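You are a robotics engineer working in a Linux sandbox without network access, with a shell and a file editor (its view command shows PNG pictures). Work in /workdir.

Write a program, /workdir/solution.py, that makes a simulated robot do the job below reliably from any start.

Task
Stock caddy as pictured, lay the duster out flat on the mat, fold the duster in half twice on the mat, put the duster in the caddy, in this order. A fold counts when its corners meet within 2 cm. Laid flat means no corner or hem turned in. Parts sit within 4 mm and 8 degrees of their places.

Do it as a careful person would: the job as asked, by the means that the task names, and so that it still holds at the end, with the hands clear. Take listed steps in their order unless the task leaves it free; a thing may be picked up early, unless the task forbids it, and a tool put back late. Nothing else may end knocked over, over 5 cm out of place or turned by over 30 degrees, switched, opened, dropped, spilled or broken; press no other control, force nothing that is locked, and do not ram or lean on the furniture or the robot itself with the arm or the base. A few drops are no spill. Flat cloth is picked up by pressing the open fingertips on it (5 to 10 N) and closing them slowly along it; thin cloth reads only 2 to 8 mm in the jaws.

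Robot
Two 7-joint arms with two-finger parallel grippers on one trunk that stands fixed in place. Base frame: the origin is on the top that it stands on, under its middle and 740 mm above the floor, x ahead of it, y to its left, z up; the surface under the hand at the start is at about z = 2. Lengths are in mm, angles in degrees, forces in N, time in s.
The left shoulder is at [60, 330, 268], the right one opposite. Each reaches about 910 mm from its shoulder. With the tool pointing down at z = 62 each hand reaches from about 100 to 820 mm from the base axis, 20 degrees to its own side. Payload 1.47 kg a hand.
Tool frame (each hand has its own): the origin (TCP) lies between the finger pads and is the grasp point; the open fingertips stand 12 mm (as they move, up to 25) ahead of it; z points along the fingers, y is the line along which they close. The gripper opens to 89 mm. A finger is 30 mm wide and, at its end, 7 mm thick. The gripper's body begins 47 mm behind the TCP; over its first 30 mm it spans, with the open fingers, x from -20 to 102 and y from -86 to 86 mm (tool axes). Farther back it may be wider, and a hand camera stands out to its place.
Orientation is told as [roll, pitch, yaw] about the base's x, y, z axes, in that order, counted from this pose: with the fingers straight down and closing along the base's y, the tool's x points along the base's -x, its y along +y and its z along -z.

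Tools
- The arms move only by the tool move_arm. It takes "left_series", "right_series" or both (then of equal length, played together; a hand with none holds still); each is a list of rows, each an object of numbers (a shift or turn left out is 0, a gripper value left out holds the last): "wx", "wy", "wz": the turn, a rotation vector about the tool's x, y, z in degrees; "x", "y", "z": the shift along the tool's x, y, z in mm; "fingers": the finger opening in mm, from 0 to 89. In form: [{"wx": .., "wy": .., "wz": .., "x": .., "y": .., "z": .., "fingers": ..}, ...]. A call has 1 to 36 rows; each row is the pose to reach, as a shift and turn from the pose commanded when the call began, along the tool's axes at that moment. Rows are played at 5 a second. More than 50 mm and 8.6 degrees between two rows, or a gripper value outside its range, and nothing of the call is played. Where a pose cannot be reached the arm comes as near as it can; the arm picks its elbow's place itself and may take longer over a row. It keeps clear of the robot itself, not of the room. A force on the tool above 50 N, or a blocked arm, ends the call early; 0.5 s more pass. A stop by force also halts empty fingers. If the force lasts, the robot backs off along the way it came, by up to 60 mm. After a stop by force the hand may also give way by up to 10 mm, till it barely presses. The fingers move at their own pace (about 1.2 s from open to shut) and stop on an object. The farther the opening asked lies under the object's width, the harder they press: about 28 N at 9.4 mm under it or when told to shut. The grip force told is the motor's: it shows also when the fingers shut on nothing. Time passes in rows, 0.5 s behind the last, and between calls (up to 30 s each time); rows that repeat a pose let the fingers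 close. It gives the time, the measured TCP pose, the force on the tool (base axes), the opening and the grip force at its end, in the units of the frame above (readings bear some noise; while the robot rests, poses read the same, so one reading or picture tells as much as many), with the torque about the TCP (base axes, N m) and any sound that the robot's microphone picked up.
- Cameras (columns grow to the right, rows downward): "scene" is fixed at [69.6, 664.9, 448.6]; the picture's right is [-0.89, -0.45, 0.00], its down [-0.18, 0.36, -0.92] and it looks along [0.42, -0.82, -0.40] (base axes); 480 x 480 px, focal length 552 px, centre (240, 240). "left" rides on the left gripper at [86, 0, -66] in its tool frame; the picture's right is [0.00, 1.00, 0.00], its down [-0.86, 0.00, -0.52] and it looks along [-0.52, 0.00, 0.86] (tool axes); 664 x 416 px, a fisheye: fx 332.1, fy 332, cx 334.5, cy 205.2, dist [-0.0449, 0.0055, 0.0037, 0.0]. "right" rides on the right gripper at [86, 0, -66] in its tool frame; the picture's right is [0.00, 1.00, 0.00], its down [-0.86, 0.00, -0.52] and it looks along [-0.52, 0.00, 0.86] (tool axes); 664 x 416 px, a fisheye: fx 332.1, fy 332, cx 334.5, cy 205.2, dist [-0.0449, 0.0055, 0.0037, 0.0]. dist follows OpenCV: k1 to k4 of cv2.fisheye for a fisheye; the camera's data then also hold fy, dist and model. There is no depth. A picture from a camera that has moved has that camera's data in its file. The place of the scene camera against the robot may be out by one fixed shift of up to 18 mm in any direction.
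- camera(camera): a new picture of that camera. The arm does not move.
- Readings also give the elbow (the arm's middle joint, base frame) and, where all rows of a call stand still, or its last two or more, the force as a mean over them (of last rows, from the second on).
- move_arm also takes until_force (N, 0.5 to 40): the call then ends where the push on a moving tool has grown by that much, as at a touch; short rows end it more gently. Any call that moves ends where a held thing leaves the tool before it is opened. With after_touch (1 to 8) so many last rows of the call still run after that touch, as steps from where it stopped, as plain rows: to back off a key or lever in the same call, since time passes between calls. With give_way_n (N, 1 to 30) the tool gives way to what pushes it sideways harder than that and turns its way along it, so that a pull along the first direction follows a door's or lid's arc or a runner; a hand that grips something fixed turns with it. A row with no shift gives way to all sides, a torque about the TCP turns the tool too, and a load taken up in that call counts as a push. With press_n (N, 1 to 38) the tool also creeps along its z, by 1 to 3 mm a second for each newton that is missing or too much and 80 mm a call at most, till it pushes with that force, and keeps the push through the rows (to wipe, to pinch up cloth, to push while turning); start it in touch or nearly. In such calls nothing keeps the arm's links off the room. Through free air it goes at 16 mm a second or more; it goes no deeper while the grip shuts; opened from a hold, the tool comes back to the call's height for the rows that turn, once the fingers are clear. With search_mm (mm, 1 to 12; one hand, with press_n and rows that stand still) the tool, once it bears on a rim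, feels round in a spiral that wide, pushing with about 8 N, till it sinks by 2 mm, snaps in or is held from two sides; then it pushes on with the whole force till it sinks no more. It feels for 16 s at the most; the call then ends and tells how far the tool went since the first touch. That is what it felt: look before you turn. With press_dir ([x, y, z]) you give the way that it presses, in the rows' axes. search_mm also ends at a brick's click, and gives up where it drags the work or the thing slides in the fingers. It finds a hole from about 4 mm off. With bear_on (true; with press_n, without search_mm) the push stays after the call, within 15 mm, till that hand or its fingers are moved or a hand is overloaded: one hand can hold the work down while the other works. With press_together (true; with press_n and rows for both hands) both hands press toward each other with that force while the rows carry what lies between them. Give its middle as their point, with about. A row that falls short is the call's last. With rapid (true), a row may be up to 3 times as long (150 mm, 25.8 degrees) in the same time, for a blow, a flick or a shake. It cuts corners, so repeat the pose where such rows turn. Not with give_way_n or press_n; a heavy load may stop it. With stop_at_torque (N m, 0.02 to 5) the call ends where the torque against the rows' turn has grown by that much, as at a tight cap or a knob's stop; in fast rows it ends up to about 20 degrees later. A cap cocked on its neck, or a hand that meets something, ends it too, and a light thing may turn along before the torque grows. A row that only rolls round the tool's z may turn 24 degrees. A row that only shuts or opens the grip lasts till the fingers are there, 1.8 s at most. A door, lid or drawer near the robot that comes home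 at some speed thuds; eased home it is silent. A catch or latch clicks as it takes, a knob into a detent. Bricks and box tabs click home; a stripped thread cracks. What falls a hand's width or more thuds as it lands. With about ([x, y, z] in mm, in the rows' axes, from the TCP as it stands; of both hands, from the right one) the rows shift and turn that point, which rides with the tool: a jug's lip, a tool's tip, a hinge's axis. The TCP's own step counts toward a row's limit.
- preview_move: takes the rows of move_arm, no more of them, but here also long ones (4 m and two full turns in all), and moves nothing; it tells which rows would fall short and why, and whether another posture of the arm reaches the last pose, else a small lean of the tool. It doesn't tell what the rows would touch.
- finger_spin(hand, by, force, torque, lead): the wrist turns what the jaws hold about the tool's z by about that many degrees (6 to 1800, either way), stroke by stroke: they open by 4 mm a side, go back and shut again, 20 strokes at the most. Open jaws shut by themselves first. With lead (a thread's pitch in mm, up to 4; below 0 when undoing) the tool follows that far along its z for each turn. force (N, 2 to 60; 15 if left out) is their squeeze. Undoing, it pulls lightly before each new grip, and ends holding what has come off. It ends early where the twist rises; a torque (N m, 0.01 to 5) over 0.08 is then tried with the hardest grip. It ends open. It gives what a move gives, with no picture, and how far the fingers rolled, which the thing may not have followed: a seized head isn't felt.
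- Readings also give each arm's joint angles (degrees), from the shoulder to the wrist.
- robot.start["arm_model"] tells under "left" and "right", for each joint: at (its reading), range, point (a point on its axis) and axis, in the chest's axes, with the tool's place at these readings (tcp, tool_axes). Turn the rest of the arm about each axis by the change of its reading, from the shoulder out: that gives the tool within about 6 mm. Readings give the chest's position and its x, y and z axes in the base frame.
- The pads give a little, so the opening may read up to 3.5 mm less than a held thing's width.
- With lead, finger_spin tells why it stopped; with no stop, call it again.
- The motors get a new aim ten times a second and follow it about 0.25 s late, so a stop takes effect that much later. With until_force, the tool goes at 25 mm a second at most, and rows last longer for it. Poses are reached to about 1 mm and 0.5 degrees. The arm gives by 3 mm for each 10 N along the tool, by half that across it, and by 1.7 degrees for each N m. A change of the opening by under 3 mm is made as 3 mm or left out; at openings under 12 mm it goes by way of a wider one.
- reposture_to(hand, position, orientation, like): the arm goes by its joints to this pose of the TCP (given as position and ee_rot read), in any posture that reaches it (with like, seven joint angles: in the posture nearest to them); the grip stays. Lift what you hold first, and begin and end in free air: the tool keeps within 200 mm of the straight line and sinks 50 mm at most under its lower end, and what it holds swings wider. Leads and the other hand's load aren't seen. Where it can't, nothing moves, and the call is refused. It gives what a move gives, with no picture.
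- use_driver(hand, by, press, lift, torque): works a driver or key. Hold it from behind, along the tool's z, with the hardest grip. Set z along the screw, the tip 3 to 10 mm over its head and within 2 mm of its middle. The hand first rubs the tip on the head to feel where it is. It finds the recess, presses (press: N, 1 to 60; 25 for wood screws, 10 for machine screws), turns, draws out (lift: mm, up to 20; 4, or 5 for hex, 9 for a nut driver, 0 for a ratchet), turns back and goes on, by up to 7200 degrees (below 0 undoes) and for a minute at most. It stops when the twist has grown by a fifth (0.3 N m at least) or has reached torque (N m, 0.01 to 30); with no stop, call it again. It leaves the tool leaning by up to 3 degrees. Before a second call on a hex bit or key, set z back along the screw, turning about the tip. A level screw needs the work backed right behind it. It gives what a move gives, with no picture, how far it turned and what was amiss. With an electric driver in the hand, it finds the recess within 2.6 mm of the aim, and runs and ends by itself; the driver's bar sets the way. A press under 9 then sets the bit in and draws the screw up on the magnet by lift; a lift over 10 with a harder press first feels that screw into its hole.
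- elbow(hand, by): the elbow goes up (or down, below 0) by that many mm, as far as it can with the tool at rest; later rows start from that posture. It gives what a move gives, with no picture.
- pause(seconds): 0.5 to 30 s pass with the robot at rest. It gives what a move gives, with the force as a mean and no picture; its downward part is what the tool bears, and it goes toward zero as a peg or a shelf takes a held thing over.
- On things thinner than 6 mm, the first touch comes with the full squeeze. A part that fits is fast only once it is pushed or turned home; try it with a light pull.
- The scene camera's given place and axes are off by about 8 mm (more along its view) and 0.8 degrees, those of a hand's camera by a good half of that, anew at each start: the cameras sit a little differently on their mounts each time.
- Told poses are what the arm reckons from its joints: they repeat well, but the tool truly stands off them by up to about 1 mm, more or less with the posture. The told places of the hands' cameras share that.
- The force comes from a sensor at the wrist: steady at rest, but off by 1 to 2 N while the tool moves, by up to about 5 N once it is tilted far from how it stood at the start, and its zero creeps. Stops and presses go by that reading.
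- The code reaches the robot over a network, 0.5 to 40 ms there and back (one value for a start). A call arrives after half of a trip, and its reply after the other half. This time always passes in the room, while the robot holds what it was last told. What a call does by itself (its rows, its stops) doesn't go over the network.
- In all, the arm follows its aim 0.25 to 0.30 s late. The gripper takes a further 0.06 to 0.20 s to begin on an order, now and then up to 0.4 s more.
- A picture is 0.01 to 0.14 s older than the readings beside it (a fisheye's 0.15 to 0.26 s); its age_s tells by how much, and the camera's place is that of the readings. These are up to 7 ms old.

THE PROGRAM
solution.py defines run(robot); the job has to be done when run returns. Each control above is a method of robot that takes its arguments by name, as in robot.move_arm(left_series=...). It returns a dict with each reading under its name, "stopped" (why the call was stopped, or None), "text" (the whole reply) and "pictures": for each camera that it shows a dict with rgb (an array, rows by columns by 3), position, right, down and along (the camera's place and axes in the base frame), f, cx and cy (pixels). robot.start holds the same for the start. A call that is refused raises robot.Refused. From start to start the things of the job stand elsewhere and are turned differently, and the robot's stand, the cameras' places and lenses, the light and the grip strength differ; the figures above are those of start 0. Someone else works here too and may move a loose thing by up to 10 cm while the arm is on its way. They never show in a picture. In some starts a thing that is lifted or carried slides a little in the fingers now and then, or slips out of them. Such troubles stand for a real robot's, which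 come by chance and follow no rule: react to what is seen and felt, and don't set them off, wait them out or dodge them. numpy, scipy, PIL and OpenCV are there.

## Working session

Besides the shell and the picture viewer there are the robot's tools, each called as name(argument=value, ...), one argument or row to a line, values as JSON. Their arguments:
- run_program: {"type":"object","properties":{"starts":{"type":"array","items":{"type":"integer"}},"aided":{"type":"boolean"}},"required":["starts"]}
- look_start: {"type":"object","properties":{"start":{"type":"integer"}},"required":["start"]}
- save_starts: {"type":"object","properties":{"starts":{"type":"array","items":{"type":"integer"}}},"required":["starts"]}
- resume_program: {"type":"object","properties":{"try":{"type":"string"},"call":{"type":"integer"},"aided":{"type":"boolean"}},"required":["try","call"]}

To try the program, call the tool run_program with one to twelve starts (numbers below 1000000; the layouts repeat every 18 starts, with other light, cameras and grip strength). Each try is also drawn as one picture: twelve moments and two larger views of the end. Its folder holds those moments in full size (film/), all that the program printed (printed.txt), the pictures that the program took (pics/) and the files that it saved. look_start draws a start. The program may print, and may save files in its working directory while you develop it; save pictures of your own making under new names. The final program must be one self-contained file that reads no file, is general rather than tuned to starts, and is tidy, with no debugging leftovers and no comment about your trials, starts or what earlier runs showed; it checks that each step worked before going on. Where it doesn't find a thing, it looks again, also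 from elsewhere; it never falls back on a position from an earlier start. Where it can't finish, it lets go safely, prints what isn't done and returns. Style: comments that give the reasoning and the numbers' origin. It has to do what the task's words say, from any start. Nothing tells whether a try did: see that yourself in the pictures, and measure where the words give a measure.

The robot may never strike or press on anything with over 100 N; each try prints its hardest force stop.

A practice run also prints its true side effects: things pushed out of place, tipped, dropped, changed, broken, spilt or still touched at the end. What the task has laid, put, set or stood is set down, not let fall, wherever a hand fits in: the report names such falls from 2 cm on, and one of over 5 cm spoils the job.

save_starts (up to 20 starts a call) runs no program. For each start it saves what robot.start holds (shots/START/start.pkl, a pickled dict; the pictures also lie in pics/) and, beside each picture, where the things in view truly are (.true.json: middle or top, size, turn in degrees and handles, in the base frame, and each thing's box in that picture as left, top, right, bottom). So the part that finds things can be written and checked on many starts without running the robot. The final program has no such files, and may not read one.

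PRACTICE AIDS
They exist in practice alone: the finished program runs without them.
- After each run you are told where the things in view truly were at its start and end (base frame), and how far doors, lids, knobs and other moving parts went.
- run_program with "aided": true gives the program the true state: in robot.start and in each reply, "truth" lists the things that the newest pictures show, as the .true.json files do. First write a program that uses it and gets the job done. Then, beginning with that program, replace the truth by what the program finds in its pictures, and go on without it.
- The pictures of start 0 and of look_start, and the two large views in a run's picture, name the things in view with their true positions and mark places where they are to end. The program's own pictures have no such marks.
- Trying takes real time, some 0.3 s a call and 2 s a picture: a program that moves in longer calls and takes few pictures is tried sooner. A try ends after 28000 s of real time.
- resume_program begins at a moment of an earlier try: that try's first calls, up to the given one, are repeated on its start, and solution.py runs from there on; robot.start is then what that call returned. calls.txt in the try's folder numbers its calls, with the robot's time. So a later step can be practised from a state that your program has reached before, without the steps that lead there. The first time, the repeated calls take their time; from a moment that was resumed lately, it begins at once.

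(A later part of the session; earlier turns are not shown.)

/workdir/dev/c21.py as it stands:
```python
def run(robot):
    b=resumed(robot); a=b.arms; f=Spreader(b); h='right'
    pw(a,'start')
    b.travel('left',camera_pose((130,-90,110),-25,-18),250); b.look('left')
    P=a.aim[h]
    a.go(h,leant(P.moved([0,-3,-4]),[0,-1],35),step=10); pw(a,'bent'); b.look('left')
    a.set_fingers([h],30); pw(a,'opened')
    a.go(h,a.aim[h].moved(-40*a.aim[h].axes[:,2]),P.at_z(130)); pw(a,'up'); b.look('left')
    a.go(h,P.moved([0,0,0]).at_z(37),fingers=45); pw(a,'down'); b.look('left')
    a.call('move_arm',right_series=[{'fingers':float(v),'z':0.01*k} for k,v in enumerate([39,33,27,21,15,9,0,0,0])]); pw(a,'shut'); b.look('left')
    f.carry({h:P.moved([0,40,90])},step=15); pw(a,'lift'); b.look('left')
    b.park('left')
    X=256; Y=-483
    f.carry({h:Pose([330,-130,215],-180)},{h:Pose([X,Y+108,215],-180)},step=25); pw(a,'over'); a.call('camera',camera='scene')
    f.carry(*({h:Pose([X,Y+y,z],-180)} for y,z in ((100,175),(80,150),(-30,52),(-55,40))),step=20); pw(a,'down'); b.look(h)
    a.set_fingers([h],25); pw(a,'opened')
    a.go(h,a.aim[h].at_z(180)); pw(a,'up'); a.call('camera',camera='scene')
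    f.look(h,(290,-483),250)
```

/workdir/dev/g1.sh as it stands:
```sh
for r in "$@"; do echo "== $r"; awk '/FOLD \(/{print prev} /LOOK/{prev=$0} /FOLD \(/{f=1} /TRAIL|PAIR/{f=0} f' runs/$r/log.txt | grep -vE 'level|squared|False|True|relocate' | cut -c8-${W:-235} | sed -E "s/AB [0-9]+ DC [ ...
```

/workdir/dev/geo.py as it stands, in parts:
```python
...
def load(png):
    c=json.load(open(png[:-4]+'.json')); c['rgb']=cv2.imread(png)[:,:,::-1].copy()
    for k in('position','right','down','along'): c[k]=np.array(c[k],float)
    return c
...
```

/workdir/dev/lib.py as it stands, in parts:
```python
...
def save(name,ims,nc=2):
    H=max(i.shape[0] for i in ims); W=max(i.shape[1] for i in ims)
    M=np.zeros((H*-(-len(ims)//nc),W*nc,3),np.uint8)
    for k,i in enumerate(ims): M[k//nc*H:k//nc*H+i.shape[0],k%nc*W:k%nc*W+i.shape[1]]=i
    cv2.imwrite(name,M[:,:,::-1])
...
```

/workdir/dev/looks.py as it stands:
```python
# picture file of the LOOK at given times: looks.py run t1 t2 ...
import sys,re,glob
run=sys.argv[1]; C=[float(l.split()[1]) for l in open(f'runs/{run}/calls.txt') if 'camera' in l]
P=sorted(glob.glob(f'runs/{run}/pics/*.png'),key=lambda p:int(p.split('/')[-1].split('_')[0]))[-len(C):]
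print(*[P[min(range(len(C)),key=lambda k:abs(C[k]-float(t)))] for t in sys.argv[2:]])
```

```bash
cd /workdir && W=260 sh dev/g1.sh 085_start18 085_start21 085_start22 085_start26 085_start27 085_start28 085_start34 | grep -vE '^hung|gathered|spine drop|turned' | cut -c1-170; python3 dev/looks.py 085_start20 989 1636 946 1590; python3 dev/looks.py 085_start25 645 1515; python3 dev/looks.py 085_start35 722 1743; ls runs/085_start20/film | head -20
```

```text
== 085_start18
LOOK 0.98 t 584 [[491,14,9],[216,14,4],[214,-261,2],[485,-258,5]] top 10 1.0
FOLD (30, {0.0, 0.0}, (65, 24), 60, 20.0) [0. 1.] [{'l': ([354, -17, 28], 89), 'r': ([350, -226, 28], 89)}, {'l': ([412, -23, 36], 90), 'r': ([412, -232, 36], 90)}]
pinched [2.9, 2.9] from [13.3, 14.0] t 621 [[476,13,9],[231,9,4],[238,-267,2],[471,-257,4]] top 18 0.86
LOOK 0.49 t 642 [[291,9,4],[288,-1,9],[300,-274,4],[306,-251,2]] top 12 0.51
  PACK 1 [-0.  2.] 0.966 [15.  3.  7.  9.] SPREAD 283 xy 283
SWING (1, 1, 15) [{'r': ([417, -12, 27], -268)}, {'r': ([432, -249, 37], -88)}]
pinched [2.5] from [13.3] t 662 [[291,9,3],[288,0,8],[299,-273,5],[306,-251,2]] top 20 0.49
let go t 674 [[301,-277,11],[309,-273,6],[304,-277,3],[308,-253,2]] top 26 0.26
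LOOK 0.25 t 683 [[301,-277,11],[309,-273,6],[304,-277,3],[308,-253,2]] top 26 0.26
  PACK 2 [1. 6.] 0.968 [4. 9. 4. 7.] SPREAD 27 xy 25
STOW (-1, 78, 25, -10, 0) [{'r': ([422, -201, 26], -87)}, {'r': ([337, -320, 79], -180)}, {'r': ([280, -537, 39], -180)}]
let go t 718 [[308,-284,11],[314,-281,7],[307,-285,3],[310,-260,2]] top 38 0.25
TROUBLE the fingers missed one of the pack's spines
LOOK 0.25 t 731 [[308,-284,11],[314,-281,7],[307,-285,3],[310,-260,2]] top 38 0.25
  PACK 2 [1. 7.] 0.932 [ 8. 16.  4.  8.] SPREAD 26 xy 25
REDO
LOOK 0.97 t 1159 [[216,-8,7],[486,-10,4],[488,-282,4],[215,-278,2]] top 16 0.98
FOLD (30, {0.0, 0.0}, (65, 24), 60, 20.0) [ 0. -1.] [{'l': ([351, -41, 28], 90), 'r': ([352, -246, 28], 90)}, {'l': ([412, -25, 36], 90), 'r': ([412, -229, 36], 90)}]
pinched [2.5, 2.2] from [14.4, 13.3] t 1200 [[247,2,8],[452,-19,3],[472,-282,4],[230,-271,2]] top 24 0.81
LOOK 0.46 t 1221 [[305,17,8],[300,-33,2],[295,-258,2],[293,-251,2]] top 24 0.47
  PACK 1 [-1.  1.] 0.917 [ 4. 19. 16. 13.] SPREAD 275 xy 275
REDO
== 085_start21
LOOK 0.99 t 581 [[170,-307,6],[189,-34,3],[464,-52,12],[445,-324,4]] top 12 0.99
FOLD (18, {0.0, 0.0}, (125, 24), 60, 20.0) [0. 1.] [{'l': ([326, -64, 28], 85), 'r': ([308, -295, 28], 85)}, {'l': ([421, -61, 36], 90), 'r': ([421, -293, 36], 90)}]
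pinched [2.9, 2.3] from [12.0, 13.3] t 615 [[185,-308,6],[205,-36,3],[449,-52,12],[430,-323,4]] top 18 0.89
LOOK 0.49 t 635 [[296,-315,7],[297,-41,5],[301,-35,2],[297,-312,2]] top 14 0.5
  PACK 1 [-1. -1.] 0.988 [2. 3. 9. 3.] SPREAD 280 xy 280
SWING (1, 1, 15) [{'r': ([424, -59, 27], -270)}, {'r': ([432, -297, 37], -90)}]
pinched [4.0] from [12.3] t 659 [[297,-314,7],[293,-44,6],[295,-38,2],[297,-311,2]] top 20 0.48
let go t 671 [[300,-318,5],[312,-322,6],[302,-319,16],[298,-313,2]] top 23 0.26
LOOK 0.25 t 680 [[300,-318,5],[312,-322,6],[302,-319,16],[298,-313,2]] top 23 0.26
  PACK 2 [-2.  5.] 0.98 [2. 4. 6. 6.] SPREAD 17 xy 17
TROUBLE there is no room to lay the duster in the caddy
LOOK 0.25 t 705 [[300,-318,5],[312,-322,6],[302,-319,16],[298,-313,2]] top 23 0.26
  PACK 2 [-1.  4.] 0.978 [3. 4. 5. 7.] SPREAD 17 xy 17
TROUBLE there is no room to lay the duster in the caddy
LOOK 0.25 t 725 [[300,-318,5],[312,-322,6],[302,-319,16],[298,-313,2]] top 23 0.26
  PACK 2 [-1.  4.] 0.977 [3. 4. 5. 7.] SPREAD 17 xy 17
TROUBLE there is no room to lay the duster in the caddy
LOOK 0.25 t 745 [[300,-318,5],[312,-322,6],[302,-319,16],[298,-313,2]] top 23 0.26
  PACK 2 [-2.  5.] 0.98 [2. 4. 6. 6.] SPREAD 17 xy 17
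REDO
== 085_start22
LOOK 0.98 t 772 [[208,-95,2],[484,-76,3],[501,-347,6],[228,-364,6]] top 9 0.99
FOLD (30, {0.0, 0.0}, (65, 24), 60, 20.0) [ 0. -1.] [{'l': ([349, -119, 28], 93), 'r': ([361, -324, 28], 93)}, {'l': ([412, -124, 36], 89), 'r': ([412, -329, 36], 89)}]
pinched [1.9, 2.6] from [12.8, 11.5] t 804 [[226,-92,2],[469,-79,3],[486,-350,5],[243,-362,5]] top 19 0.88
LOOK 0.48 t 825 [[288,-92,3],[292,-90,2],[290,-365,2],[289,-359,10]] top 19 0.5
  PACK 1 [ 1. -1.] 0.959 [ 2.  3.  9. 10.] SPREAD 275 xy 275
SWING (-1, -1, 15) [{'r': ([415, -345, 27], -90)}, {'r': ([425, -107, 37], -270)}]
pinched [2.9] from [13.1] t 851 [[288,-92,3],[292,-90,2],[288,-363,2],[287,-357,10]] top 21 0.48
let go t 863 [[291,-88,4],[293,-88,2],[294,-87,11],[303,-84,5]] top 17 0.26
LOOK 0.25 t 872 [[291,-88,4],[293,-88,2],[294,-87,11],[303,-84,5]] top 17 0.26
  PACK 2 [-0.  4.] 0.969 [7. 3. 7. 4.] SPREAD 13 xy 13
STOW (-1, 68, 25, -10, 0) [{'r': ([416, -158, 26], -92)}, {'r': ([347, -287, 44], -180)}, {'r': ([281, -637, 39], -180)}]
let go t 914 [[354,-527,6],[352,-521,5],[349,-530,13],[357,-538,8]] top 34 0.26
LOOK 0.26 t 919 [[354,-527,6],[352,-521,5],[349,-530,13],[357,-538,8]] top 34 0.26
  PACK 2 [ 2. 12.] 0.933 [ 7.  8.  6. 13.] SPREAD 18 xy 18
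REDO
LOOK 0.98 t 1377 [[495,-112,7],[222,-102,2],[209,-373,2],[484,-382,2]] top 9 0.98
FOLD (30, {0.0, 0.0}, (65, 24), 60, 20.0) [ 0. -1.] [{'l': ([358, -140, 28], 86), 'r': ([347, -345, 28], 86)}, {'l': ([412, -124, 36], 89), 'r': ([412, -329, 36], 89)}]
pinched [2.6, 2.6] from [13.1, 14.1] t 1408 [[467,-103,7],[238,-110,2],[239,-383,2],[469,-377,2]] top 18 0.84
LOOK 0.49 t 1429 [[305,-80,2],[294,-99,4],[304,-371,2],[292,-354,5]] top 16 0.52
  PACK 1 [-1.  8.] 0.955 [14. 16. 14. 13.] SPREAD 291 xy 291
REDO
== 085_start26
LOOK 0.98 t 910 [[166,-88,5],[443,-97,2],[438,-367,2],[167,-365,4]] top 12 1.0
FOLD (18, {0.0, 0.0}, (125, 24), 60, 20.0) [ 0. -1.] [{'l': ([303, -112, 28], 89), 'r': ([301, -343, 28], 89)}, {'l': ([421, -110, 36], 90), 'r': ([421, -341, 36], 90)}]
pinched [2.3, 2.3] from [13.3, 12.3] t 945 [[182,-88,5],[425,-96,2],[423,-368,2],[180,-364,4]] top 21 0.89
LOOK 0.49 t 965 [[298,-87,8],[301,-92,6],[299,-364,4],[297,-363,5]] top 15 0.51
  PACK 1 [-1.  2.] 0.975 [2. 2. 3. 8.] SPREAD 277 xy 277
SWING (-1, -1, 15) [{'r': ([423, -343, 27], -90)}, {'r': ([433, -105, 37], -270)}]
pinched [2.9] from [13.7] t 988 [[298,-87,8],[301,-92,6],[298,-363,4],[297,-362,5]] top 23 0.49
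let go t 1000 [[301,-84,8],[303,-90,5],[303,-84,9],[311,-81,6]] top 18 0.27
LOOK 0.25 t 1009 [[301,-84,8],[303,-90,5],[303,-84,9],[311,-81,6]] top 18 0.27
  PACK 2 [2. 3.] 0.976 [6. 3. 8. 2.] SPREAD 12 xy 12
STOW (-1, 68, 25, -10, 0) [{'r': ([424, -152, 26], -91)}, {'r': ([354, -283, 44], -180)}, {'r': ([229, -635, 39], -180)}]
let go t 1052 [[301,-524,11],[292,-519,10],[296,-529,12],[301,-536,9]] top 33 0.26
LOOK 0.27 t 1058 [[301,-524,11],[292,-519,10],[296,-529,12],[301,-536,9]] top 32 0.26
  PACK 2 [ 4. 13.] 0.953 [ 2.  8.  7. 13.] SPREAD 19 xy 19
REDO
== 085_start27
LOOK 0.98 t 730 [[412,-41,5],[141,-36,3],[133,-311,2],[408,-316,5]] top 9 0.98
FOLD (18, {0.0, 0.0}, (125, 24), 40, 20.0) [ 0. -1.] [{'l': ([275, -61, 28], 88), 'r': ([269, -294, 28], 88)}, {'l': ([372, -61, 36], 90), 'r': ([372, -294, 36], 90)}]
pinched [3.0, 2.2] from [12.6, 12.9] t 771 [[398,-42,6],[155,-37,3],[147,-313,2],[391,-318,6]] top 19 0.88
LOOK 0.49 t 790 [[253,-36,2],[250,-39,6],[248,-314,10],[250,-313,8]] top 13 0.52
  PACK 1 [-0.  2.] 0.98 [3. 3. 8. 2.] SPREAD 278 xy 278
SWING (-1, -1, 15) [{'r': ([374, -294, 27], -90)}, {'r': ([384, -56, 37], -270)}]
pinched [11.1] from [13.3] t 814 [[253,-36,2],[250,-39,6],[248,-314,9],[250,-313,7]] top 21 0.49
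let go t 826 [[254,-36,2],[253,-37,6],[286,-11,3],[253,-38,9]] top 20 0.28
LOOK 0.27 t 835 [[254,-36,2],[253,-37,6],[286,-11,3],[253,-38,9]] top 20 0.28
  PACK 2 [ 8. 19.] 0.884 [14. 20. 26.  3.] SPREAD 43 xy 43
REDO
== 085_start28
LOOK 0.97 t 910 [[215,-278,2],[214,-6,2],[486,0,2],[491,-273,6]] top 10 0.99
FOLD (30, {0.0, 0.0}, (65, 24), 60, 20.0) [ 0. -1.] [{'l': ([348, -39, 28], 90), 'r': ([350, -245, 28], 90)}, {'l': ([410, -25, 36], 90), 'r': ([410, -231, 36], 90)}]
pinched [2.6, 1.9] from [11.2, 12.5] t 946 [[233,-280,2],[227,-8,2],[472,-1,2],[474,-274,5]] top 19 0.89
LOOK 0.49 t 966 [[287,-264,5],[286,8,3],[290,14,3],[289,-262,2]] top 15 0.51
  PACK 1 [-1.  1.] 0.978 [ 6.  3. 10.  4.] SPREAD 278 xy 278
SWING (-1, -1, 15) [{'r': ([414, -242, 27], -89)}, {'r': ([421, -4, 37], -269)}]
pinched [10.9] from [13.1] t 988 [[289,-264,5],[287,8,3],[291,13,3],[290,-263,2]] top 21 0.49
let go t 1000 [[317,36,3],[291,12,3],[292,14,2],[288,14,6]] top 22 0.27
LOOK 0.26 t 1009 [[317,36,3],[291,12,3],[292,14,2],[288,14,6]] top 22 0.27
  PACK 2 [ 7. 15.] 0.891 [10. 17. 23.  4.] SPREAD 37 xy 36
REDO
LOOK 0.98 t 1529 [[487,-5,2],[223,-15,9],[215,-279,7],[492,-277,2]] top 10 0.99
FOLD (30, {0.0, 0.0}, (65, 24), 60, 20.0) [ 0. -1.] [{'l': ([349, -43, 28], 90), 'r': ([350, -246, 28], 90)}, {'l': ([410, -26, 36], 90), 'r': ([410, -229, 36], 90)}]
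pinched [1.9, 2.6] from [12.5, 12.5] t 1564 [[472,-7,2],[236,-24,9],[246,-289,7],[472,-281,2]] top 18 0.85
LOOK 0.48 t 1584 [[293,13,4],[295,-8,12],[298,-267,9],[289,-260,7]] top 15 0.51
  PACK 1 [-0.  1.] 0.962 [14.  4. 10. 10.] SPREAD 280 xy 280
SWING (-1, -1, 15) [{'r': ([416, -244, 27], -89)}, {'r': ([423, -6, 37], -269)}]
pinched [2.9] from [12.5] t 1613 [[299,9,5],[300,-14,12],[310,-281,5],[290,-264,8]] top 21 0.49
let go t 1625 [[299,10,2],[303,-13,10],[318,34,2],[285,-1,2]] top 24 0.29
LOOK 0.27 t 1634 [[299,10,2],[303,-13,10],[318,34,2],[285,-1,2]] top 24 0.29
  PACK 2 [11. 19.] 0.896 [10. 16. 34.  8.] SPREAD 50 xy 49
REDO
== 085_start34
LOOK 0.98 t 1296 [[474,-81,2],[197,-90,10],[203,-366,3],[478,-354,6]] top 10 0.99
FOLD (30, {0.0, 0.0}, (65, 24), 60, 20.0) [ 0. -1.] [{'l': ([334, -118, 28], 91), 'r': ([339, -327, 28], 91)}, {'l': ([414, -122, 36], 89), 'r': ([414, -331, 36], 89)}]
pinched [2.9, 2.9] from [11.6, 12.0] t 1324 [[456,-82,2],[213,-97,6],[235,-372,5],[461,-356,6]] top 18 0.84
LOOK 0.48 t 1344 [[306,-83,6],[293,-101,10],[305,-374,2],[292,-357,2]] top 26 0.51
  PACK 1 [-0.  8.] 0.941 [15. 18. 15. 14.] SPREAD 291 xy 291
REDO
runs/085_start20/pics/528_left.png runs/085_start20/pics/808_left.png runs/085_start20/pics/509_left.png runs/085_start20/pics/789_left.png
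runs/085_start25/pics/349_left.png runs/085_start25/pics/733_left.png
runs/085_start35/pics/389_left.png runs/085_start35/pics/857_left.png
00_0s.png
01_49s.png
02_97s.png
03_163s.png
04_263s.png
05_410s.png
06_567s.png
07_738s.png
08_912s.png
09_1131s.png
10_1403s.png
11_1724s.png
```

```bash
cd /workdir && python3 -c "
from PIL import Image
import numpy as np, cv2
fs=['085_start20/pics/509_left','085_start20/pics/528_left','085_start20/pics/789_left','085_start20/pics/808_left','085_start25/pics/349_left','085_start25/pics/733_left','085_start35/pics/389_left','085_start35/pics/857_left']
T=[]
for f in fs:
    im=np.array(Image.open('runs/'+f+'.png').convert('RGB'))
    h=cv2.cvtColor(im,cv2.COLOR_RGB2HSV); m=(h[...,0]>17)&(h[...,0]<32)&(h[...,1]>110)
    n,l,s,c=cv2.connectedComponentsWithStats(m.astype('uint8')); k=1+np.argmax(s[1:,4]); x,y=c[k].astype(int)
    r=150 if s[k,4]>28000 else 115
    p=np.pad(im,((200,200),(200,200),(0,0)))[y+200-r:y+200+r,x+200-r:x+200+r]
    T.append(cv2.resize(p,(460,460),interpolation=cv2.INTER_CUBIC))
Image.fromarray(np.vstack([np.hstack(T[:4]),np.hstack(T[4:])])).save('/tmp/a.png')"
```

```text
(no output)
```

View /tmp/a.png

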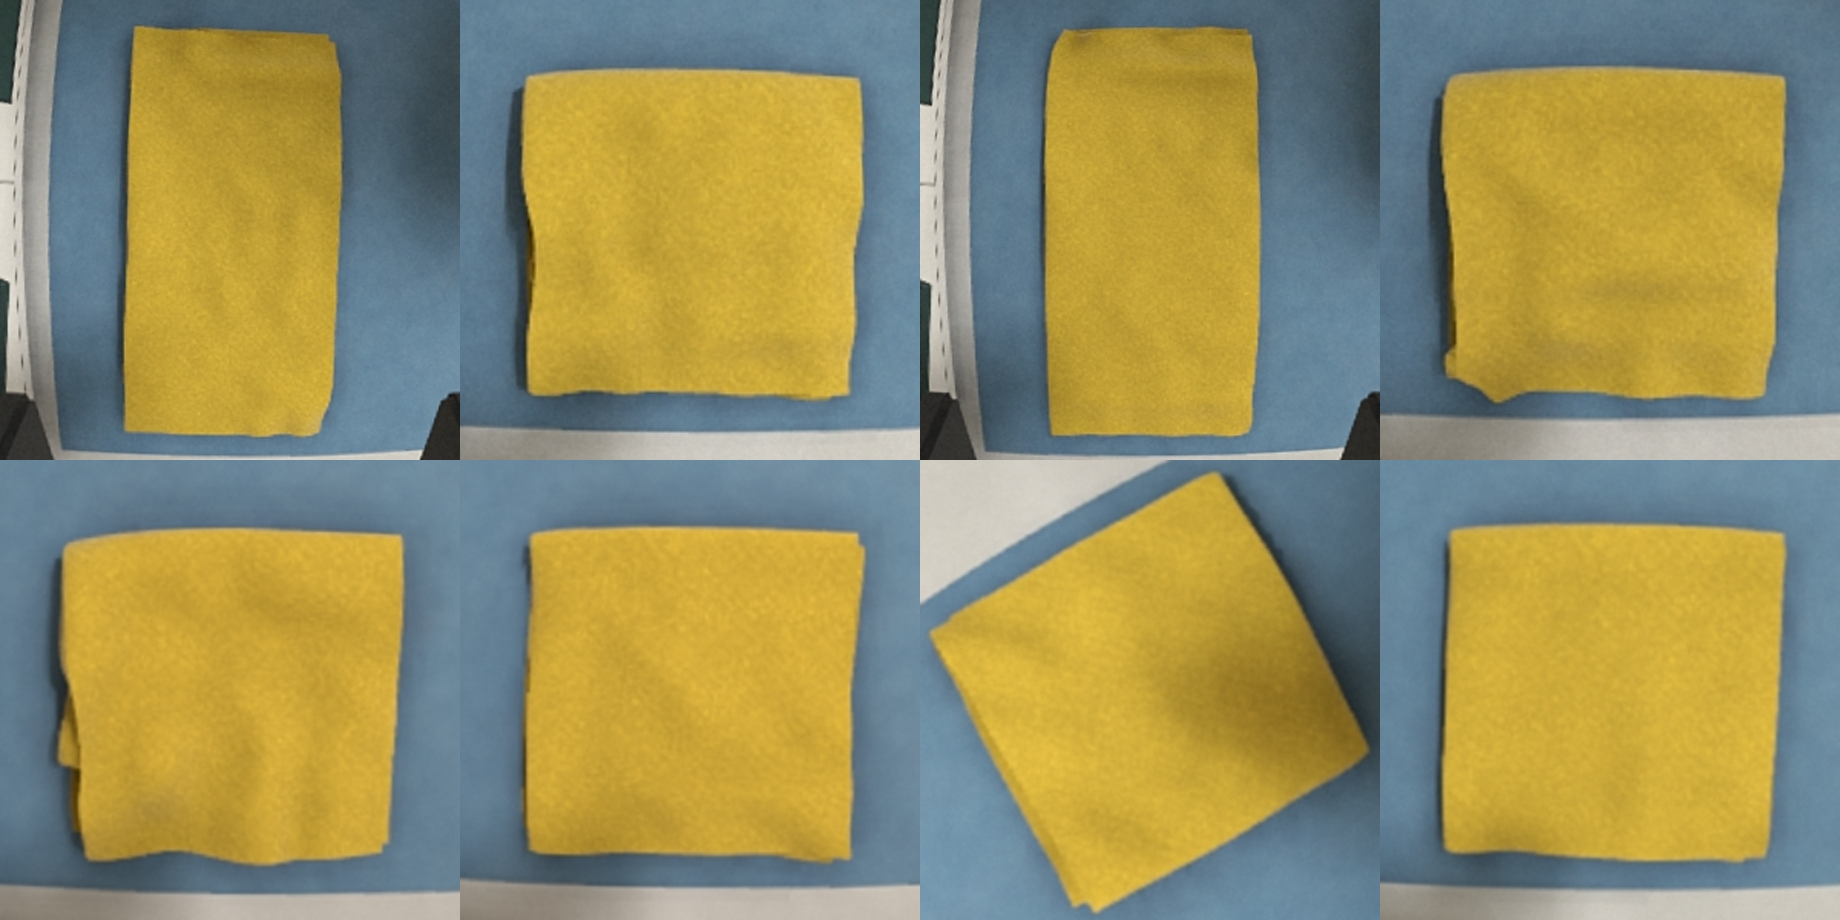

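```bash
cd /workdir && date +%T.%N; sleep 3; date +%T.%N; tail -32 runs/085_start22/log.txt | cut -c1-260; tail -5 runs/085_start22/printed.txt
```

```text
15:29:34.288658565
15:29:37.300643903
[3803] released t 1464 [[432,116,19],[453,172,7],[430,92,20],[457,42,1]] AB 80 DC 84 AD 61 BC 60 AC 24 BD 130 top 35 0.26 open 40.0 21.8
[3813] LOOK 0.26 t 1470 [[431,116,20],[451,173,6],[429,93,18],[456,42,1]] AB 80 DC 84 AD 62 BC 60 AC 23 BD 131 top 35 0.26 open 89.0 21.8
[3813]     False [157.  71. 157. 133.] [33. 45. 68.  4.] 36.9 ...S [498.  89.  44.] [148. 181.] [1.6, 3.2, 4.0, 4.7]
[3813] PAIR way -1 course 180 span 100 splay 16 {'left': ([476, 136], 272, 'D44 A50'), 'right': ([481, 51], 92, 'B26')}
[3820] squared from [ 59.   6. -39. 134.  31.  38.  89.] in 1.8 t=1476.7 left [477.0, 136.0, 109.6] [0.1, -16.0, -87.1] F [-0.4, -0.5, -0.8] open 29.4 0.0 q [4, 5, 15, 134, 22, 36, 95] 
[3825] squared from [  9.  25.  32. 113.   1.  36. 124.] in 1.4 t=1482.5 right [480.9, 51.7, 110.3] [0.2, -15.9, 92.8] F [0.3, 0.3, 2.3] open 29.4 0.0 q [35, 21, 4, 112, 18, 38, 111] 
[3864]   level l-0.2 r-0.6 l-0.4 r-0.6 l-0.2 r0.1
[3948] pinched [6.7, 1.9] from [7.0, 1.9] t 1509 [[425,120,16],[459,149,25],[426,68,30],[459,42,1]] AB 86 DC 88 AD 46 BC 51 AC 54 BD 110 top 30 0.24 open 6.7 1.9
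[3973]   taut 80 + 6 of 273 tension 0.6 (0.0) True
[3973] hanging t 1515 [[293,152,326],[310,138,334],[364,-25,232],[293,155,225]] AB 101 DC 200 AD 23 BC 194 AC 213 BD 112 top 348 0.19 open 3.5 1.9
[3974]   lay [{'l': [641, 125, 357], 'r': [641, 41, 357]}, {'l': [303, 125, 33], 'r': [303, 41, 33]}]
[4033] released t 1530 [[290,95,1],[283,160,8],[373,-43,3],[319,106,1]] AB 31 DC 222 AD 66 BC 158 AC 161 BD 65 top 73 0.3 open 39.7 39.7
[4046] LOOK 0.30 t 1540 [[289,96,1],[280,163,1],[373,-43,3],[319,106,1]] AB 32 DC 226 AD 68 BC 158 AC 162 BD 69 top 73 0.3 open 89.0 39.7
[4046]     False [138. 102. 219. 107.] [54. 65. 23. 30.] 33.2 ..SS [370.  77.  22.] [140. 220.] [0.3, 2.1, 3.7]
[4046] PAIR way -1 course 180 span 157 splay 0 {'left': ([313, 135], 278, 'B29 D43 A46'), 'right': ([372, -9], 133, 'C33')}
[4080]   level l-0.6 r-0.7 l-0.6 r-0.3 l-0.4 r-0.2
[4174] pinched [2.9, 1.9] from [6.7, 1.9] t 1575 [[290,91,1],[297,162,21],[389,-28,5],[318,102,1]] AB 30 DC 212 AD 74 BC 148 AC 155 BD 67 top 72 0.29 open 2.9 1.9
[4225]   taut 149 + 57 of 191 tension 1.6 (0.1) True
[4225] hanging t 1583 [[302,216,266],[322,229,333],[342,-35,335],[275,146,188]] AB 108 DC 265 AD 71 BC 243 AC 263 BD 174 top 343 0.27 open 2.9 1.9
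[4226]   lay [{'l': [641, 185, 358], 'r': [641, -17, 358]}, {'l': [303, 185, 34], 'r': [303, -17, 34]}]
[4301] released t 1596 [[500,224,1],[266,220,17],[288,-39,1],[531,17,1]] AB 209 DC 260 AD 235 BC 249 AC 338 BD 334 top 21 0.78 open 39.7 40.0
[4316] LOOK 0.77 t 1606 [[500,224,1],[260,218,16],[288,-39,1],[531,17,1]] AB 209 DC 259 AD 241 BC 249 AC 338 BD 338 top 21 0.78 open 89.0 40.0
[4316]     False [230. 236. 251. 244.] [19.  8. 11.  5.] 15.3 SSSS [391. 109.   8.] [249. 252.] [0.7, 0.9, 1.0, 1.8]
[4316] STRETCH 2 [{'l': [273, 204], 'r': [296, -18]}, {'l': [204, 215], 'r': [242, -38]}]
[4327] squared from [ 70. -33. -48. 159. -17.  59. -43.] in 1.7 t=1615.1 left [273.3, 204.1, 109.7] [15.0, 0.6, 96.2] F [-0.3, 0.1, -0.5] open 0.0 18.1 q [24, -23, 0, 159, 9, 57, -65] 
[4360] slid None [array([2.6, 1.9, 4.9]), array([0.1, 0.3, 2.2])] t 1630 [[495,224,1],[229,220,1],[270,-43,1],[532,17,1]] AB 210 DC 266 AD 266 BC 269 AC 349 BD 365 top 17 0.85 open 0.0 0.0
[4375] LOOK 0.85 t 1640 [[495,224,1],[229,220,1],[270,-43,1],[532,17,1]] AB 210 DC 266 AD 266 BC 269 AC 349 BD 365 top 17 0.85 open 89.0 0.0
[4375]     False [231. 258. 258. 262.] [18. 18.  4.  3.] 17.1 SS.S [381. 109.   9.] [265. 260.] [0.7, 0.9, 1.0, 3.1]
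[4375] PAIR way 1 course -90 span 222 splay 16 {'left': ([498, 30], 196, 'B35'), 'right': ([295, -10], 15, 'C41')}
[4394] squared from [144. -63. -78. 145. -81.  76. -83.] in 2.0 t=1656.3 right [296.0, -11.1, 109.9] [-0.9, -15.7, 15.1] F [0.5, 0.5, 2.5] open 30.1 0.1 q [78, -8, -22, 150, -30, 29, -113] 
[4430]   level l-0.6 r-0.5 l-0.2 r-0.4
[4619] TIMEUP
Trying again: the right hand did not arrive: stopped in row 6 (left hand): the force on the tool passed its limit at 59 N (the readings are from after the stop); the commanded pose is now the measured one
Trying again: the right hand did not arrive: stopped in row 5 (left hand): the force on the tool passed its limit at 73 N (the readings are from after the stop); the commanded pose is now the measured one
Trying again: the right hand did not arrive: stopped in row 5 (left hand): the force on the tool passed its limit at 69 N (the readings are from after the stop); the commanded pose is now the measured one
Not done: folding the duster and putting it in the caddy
```

```bash
cd /workdir && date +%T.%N; for r in runs/06[3-9]* runs/07* runs/08[0-4]*; do echo "$r: $(grep -hE 'SWING|let go|PACK 2|VAR' $r/log.txt | cut -c8-100 | sed -E "s/\[\{.*//; s/AB .*//" | tr '\n' '|' | cut -c1-330)"; done; ls dev
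```

```text
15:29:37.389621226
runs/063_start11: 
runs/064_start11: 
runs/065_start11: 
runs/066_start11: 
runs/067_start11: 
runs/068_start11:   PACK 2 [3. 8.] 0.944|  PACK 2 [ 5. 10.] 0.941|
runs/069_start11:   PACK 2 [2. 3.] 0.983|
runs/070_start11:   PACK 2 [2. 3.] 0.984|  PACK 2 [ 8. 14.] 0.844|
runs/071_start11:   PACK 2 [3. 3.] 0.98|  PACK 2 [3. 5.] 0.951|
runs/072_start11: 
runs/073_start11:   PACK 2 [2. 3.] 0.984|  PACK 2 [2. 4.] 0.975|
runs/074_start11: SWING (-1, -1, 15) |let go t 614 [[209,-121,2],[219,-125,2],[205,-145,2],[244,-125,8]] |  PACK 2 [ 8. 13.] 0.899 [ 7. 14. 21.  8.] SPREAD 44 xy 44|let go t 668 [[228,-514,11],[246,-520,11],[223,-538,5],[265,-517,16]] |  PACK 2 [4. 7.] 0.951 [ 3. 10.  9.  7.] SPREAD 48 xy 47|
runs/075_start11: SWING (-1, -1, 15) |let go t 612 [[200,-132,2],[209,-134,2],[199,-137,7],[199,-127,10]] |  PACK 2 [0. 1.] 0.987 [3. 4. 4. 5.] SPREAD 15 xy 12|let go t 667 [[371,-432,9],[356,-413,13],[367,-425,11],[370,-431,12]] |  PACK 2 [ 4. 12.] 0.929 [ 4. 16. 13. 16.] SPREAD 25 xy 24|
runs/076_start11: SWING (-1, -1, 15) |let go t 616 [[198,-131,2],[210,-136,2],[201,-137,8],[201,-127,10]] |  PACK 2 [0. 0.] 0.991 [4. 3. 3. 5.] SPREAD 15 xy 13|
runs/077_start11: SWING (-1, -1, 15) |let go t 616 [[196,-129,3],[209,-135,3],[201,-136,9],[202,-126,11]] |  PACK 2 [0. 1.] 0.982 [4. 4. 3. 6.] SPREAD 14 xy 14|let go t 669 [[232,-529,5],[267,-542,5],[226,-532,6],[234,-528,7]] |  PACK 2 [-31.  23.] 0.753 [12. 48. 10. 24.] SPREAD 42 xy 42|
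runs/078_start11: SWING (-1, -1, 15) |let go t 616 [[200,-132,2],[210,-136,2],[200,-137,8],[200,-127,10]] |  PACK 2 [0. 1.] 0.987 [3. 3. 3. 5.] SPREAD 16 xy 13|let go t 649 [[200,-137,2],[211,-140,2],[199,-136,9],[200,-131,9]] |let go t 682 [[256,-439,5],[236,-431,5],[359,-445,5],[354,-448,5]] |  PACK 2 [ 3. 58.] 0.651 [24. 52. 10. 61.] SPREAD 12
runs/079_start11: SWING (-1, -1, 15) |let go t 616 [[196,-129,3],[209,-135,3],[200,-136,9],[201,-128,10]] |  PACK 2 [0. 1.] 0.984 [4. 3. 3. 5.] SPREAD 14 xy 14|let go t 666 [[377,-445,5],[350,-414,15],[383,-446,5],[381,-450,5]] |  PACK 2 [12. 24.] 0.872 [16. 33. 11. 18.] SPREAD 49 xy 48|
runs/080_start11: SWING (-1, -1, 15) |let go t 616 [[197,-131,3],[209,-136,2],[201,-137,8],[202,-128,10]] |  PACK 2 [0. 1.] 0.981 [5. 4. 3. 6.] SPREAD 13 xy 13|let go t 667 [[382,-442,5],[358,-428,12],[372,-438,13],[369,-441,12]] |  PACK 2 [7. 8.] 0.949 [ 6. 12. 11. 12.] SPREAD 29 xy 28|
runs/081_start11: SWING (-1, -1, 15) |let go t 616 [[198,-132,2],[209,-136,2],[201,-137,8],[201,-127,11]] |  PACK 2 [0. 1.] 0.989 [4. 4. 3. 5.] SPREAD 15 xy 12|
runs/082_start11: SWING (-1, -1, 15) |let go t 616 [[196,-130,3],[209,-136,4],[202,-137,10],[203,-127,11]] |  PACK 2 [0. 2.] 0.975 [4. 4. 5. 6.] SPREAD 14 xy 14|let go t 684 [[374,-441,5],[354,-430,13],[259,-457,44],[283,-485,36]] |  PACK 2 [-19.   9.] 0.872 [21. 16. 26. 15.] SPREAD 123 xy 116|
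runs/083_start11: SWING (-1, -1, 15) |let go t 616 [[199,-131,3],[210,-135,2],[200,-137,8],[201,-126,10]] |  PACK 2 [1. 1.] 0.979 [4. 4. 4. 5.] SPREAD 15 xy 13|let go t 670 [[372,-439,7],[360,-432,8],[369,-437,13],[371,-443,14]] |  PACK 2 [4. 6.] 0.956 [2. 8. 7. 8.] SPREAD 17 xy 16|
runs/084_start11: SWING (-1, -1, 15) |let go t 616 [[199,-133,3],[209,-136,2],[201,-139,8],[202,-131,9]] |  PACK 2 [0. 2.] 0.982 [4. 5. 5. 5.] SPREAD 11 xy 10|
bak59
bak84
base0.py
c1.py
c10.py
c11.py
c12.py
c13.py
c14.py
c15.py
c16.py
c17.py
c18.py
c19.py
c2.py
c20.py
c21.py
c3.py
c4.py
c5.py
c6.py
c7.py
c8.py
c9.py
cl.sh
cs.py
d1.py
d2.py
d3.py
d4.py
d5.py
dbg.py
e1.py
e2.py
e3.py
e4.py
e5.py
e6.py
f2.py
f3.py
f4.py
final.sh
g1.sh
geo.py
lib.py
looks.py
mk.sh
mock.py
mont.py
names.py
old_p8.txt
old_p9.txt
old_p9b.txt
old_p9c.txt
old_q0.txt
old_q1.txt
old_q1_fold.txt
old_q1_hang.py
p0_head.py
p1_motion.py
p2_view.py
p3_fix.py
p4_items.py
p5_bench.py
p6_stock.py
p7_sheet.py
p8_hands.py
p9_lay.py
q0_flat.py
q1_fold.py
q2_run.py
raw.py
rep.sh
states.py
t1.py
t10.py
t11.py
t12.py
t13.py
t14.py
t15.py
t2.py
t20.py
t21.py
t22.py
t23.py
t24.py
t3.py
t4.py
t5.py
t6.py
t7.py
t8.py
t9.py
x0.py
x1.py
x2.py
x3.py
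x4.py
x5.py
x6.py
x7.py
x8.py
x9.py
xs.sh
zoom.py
```

```bash
cd /workdir && grep -n -B14 -A12 -m1 'TROUBLE the right hand did not' runs/085_start22/log.txt | cut -c1-250; awk '$2>350 && $2<470' runs/085_start22/calls.txt | grep -n -i -E 'force|stop' | head; head -3 runs/085_start22/calls.txt; cat dev/e6.py dev/d4.py | head -60
```

```text
61-[ 463]   level l-0.2
62-[ 500] pinched [1.6] from [1.6] t 309 [[346,53,1],[304,-4,13],[161,-70,1],[165,65,16]] AB 182 DC 158 AD 72 BC 136 AC 222 BD 155 top 51 0.26 open 1.6 89.0
63-[ 527] hanging t 314 [[157,43,263],[102,33,287],[181,59,113],[127,102,117]] AB 160 DC 193 AD 61 BC 69 AC 153 BD 185 top 391 0.11 open 1.6 89.0
64-[ 558] released t 320 [[439,58,1],[423,29,1],[331,43,1],[271,77,5]] AB 169 DC 93 AD 33 BC 69 AC 109 BD 159 top 32 0.35 open 39.7 89.0
65-[ 568] LOOK 0.34 t 326 [[439,58,1],[423,29,1],[331,43,1],[271,77,5]] AB 169 DC 93 AD 33 BC 69 AC 109 BD 159 top 32 0.35 open 89.0 89.0
66-[ 568]     False [140. 173.  66. 254.] [34. 92. 24. 71.] 57.1 S.S. [413.  68.  20.] [257. 156.] [0.4, 0.8, 1.3, 2.5]
67-[ 571] PAIR way -1 course 180 span 145 splay 24 {'left': ([298, 59], 117, 'B32 C36'), 'right': ([441, 28], 305, 'D18 A29')}
68-[ 580] squared from [ 52. -18.  -4. 164. -44.  18.  26.] in 1.2 t=334.2 left [298.8, 60.2, 110.1] [-16.6, 17.5, 115.0] F [-0.6, -0.2, -0.3] open 30.4 0.1 q [29, -20, 22, 165, -21, 13, 10] 
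69-[ 621]   level l-0.5 r-0.8 l-1.0 r-0.6 l-0.5 r-0.5 l-0.2 r-0.3
70-[ 766] pinched [1.6, 1.9] from [1.6, 1.9] t 382 [[434,61,3],[410,19,1],[332,42,1],[290,82,1]] AB 146 DC 81 AD 48 BC 58 AC 104 BD 136 top 30 0.33 open 1.6 1.9
71-[ 814]   taut 130 + 174 of 230 tension 1.7 (0.0) True
72-[ 814] hanging t 393 [[328,90,160],[312,-44,312],[308,50,183],[355,255,312]] AB 226 DC 160 AD 203 BC 247 AC 50 BD 302 top 346 0.17 open 1.6 1.9
73-[ 814]   lay [{'l': [641, 224, 358], 'r': [641, -56, 358]}, {'l': [303, 224, 34], 'r': [303, -56, 34]}]
74-[ 876] released t 406 [[499,76,1],[304,-99,2],[428,59,1],[308,256,1]] AB 262 DC 201 AD 262 BC 231 AC 73 BD 355 top 23 0.54 open 39.7 40.0
75:[ 886] TROUBLE the right hand did not arrive: stopped in row 6 (left hand): the force on the tool passed its limit at 59 N (the readings are from after the stop); the commanded pose is now the measured one
76-[ 901] TROUBLE the right hand did not arrive: stopped in row 5 (left hand): the force on the tool passed its limit at 73 N (the readings are from after the stop); the commanded pose is now the measured one
77-[ 922] TROUBLE the right hand did not arrive: stopped in row 5 (left hand): the force on the tool passed its limit at 69 N (the readings are from after the stop); the commanded pose is now the measured one
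78-[ 939] LOOK 0.30 t 427 [[396,154,1],[336,-30,2],[287,110,11],[410,220,5]] AB 68 DC 149 AD 194 BC 165 AC 118 BD 261 top 63 0.31 open 89.0 40.0
79-[ 939]     False [244. 113. 222.  39.] [21. 19. 34. 71.] 56.6 S... [340. 107. -20.] [131. 253.] [0.6, 3.5, 4.2, 4.4]
80-[ 939] PAIR way 1 course 0 span 195 splay 0 {'left': ([410, 183], 248, 'A33 B36'), 'right': ([337, 2], 220, 'D32')}
81-[1009]   level l1.1 r0.1 l0.9 r0.2 l0.8 r-0.1 l0.7 r-0.0 l0.2 r-0.1
82-[1060] pinched [2.6, 2.6] from [2.9, 2.6] t 458 [[405,152,1],[333,-20,1],[272,103,8],[414,212,19]] AB 63 DC 137 AD 186 BC 179 AC 142 BD 246 top 61 0.3 open 2.6 2.6
83-[1100]   taut 186 + 75 of 155 tension 2.2 (0.3) True
84-[1100] hanging t 467 [[361,174,245],[331,-59,321],[310,31,149],[324,250,252]] AB 85 DC 195 AD 247 BC 242 AC 180 BD 317 top 345 0.22 open 2.6 2.6
85-[1100]   lay [{'l': [203, 247, 358], 'r': [203, -9, 358]}, {'l': [517, 247, 34], 'r': [517, -9, 34]}]
86-[1156] released t 478 [[491,218,5],[535,-17,1],[327,62,5],[462,293,3]] AB 80 DC 223 AD 239 BC 268 AC 226 BD 318 top 27 0.61 open 39.7 40.3
87-[1170] LOOK 0.61 t 487 [[491,219,5],[539,-17,1],[327,61,5],[459,296,3]] AB 83 DC 226 AD 241 BC 270 AC 228 BD 323 top 28 0.61 open 89.0 40.3
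1 0.8 s move_arm
2 5.3 s move_arm
3 8.9 s move_arm
def run(robot):
    b=Bench(robot)
    views=b.survey(); log('t',b.arms.reading['t'],b.mounts,b.mat,b.caddy)
    s=Stocker(b,views)
    for it,v in s.seen.items():
        t=truth(b.arms,it.name)
        if t: log(it.name,(v.foot[:2]-t['centre'][:2]).round(1),round(v.score,2))
    try: s.stock()
    finally: pickle.dump((b.mounts,tuple(b.mat),tuple(b.caddy)),open('state.pkl','wb'))
    log('done',b.arms.reading['t'])
def drive(robot):
    b=resumed(robot,4); a=b.arms; f=Folder(b)
    s=f.lay_flat(np.array([380.,-62])); log('FLAT',a.reading['t'])
    s=f.fold_once(s); log('FOLDED1',a.reading['t'],s.size)
    s=f.fold_again(s); log('FOLDED2',a.reading['t'],s.size)
    s=f.stow(s); log('STOWED',a.reading['t'],s.size,b.caddy.local(s.box[:2])-TRAY_MIDDLE)
    for h in HANDS: b.park(h)
```

```bash
cd /workdir && awk '$2>388 && $2<430' runs/085_start22/calls.txt; ls runs/085_start22/; ls runs/085_start22/film; ls runs/085_start22/pics | awk -F_ '$1>205 && $1<250' | tr '\n' ' '; sed -n '/^def drive/,$p' dev/c21.py; ls -t dev/*.py | head -12; python3 - <<'E'
import pickle,json
s=pickle.load(open([p for p in __import__('glob').glob('shots/*/start.pkl')][0],'rb'))
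print(s['arm_model'])
E
```

```text
190 392.2 s move_arm
191 393.2 s pause
192 396.4 s move_arm
193 397.6 s pause
194 402.6 s move_arm
195 404.1 s move_arm
196 406.0 s move_arm
197 406.9 s move_arm
198 408.5 s move_arm
199 409.3 s move_arm
200 410.0 s move_arm
201 410.7 s move_arm
202 411.4 s move_arm
203 412.8 s move_arm
204 413.5 s move_arm
205 414.2 s move_arm
206 415.0 s move_arm
207 415.7 s move_arm
208 417.1 s move_arm
209 417.8 s move_arm
210 418.5 s move_arm
211 419.2 s move_arm
212 419.9 s move_arm
213 422.9 s move_arm
214 426.3 s move_arm
215 427.3 s pause
216 427.3 s camera
calls.txt
film
film.png
log.txt
pics
printed.txt
solution.py
state.pkl
00_0s.png
01_48s.png
02_95s.png
03_137s.png
04_220s.png
05_380s.png
06_594s.png
07_776s.png
08_965s.png
09_1152s.png
10_1420s.png
11_1694s.png
209_left.json 209_left.png dev/names.py
dev/t24.py
dev/p9_lay.py
dev/d5.py
dev/dbg.py
dev/p5_bench.py
dev/q2_run.py
dev/q1_fold.py
dev/q0_flat.py
dev/f4.py
dev/t23.py
dev/f3.py
{'left': {'at': [42.16, -14.13, -4.08, 115.63, -1.02, 78.46, -141.61], 'range': [[-175.0, 175.0], [-116.0, 118.0], [-175.0, 175.0], [-3.0, 181.0], [-175.0, 175.0], [-95.0, 178.0], [-175.0, 175.0]], 'point': [[60.0, 330.0, 0.0], [60.0, 330.0, 0.0], [7.0, 378.0, 284.2], [47.1, 346.7, 297.0], [323.1, 129.7, 304.4], [323.1, 129.7, 304.4], [382.7, 82.5, 207.4]], 'axis': [[0.0, 0.0, -1.0], [0.6712, 0.7413, 0.0], [0.181, -0.1639, -0.9697], [0.6183, 0.7857, -0.0174], [-0.7678, 0.6087, 0.1999], [0.6212, 0.7836, 0.0], [0.0, 0.0, 1.0]], 'slides': [False, False, False, False, False, False, False], 'tcp': [382.7, 82.5, 57.6], 'tool_axes': [[-1.0, 0.0003, 0.0], [0.0003, 1.0, 0.0], [0.0, 0.0, -1.0]]}, 'right': {'at': [68.67, -34.39, -52.54, 127.5, -27.43, 76.69, -151.68], 'range': [[-175.0, 175.0], [-116.0, 118.0], [-175.0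, 175.0], [-3.0, 181.0], [-175.0, 175.0], [-95.0, 178.0], [-175.0, 175.0]], 'point': [[60.0, -330.0, 0.0], [60.0, -330.0, 0.0], [-0.2, -484.2, 241.8], [48.2, -474.8, 259.9], [372.4, -340.4, 248.1], [372.4, -340.4, 248.1], [439.3, -304.3, 151.1]], 'axis': [[0.0, 0.0, 1.0], [-0.9315, 0.3638, 0.0], [-0.2055, -0.5261, 0.8252], [-0.3283, 0.8314, 0.4483], [0.8565, 0.4622, -0.2298], [-0.4749, 0.8801, 0.0], [0.0003, 0.0002, -1.0]], 'slides': [False, False, False, False, False, False, False], 'tcp': [439.4, -304.3, 1.3], 'tool_axes': [[-1.0, -0.0005, -0.0003], [-0.0005, 1.0, 0.0002], [0.0003, 0.0002, -1.0]]}}
```

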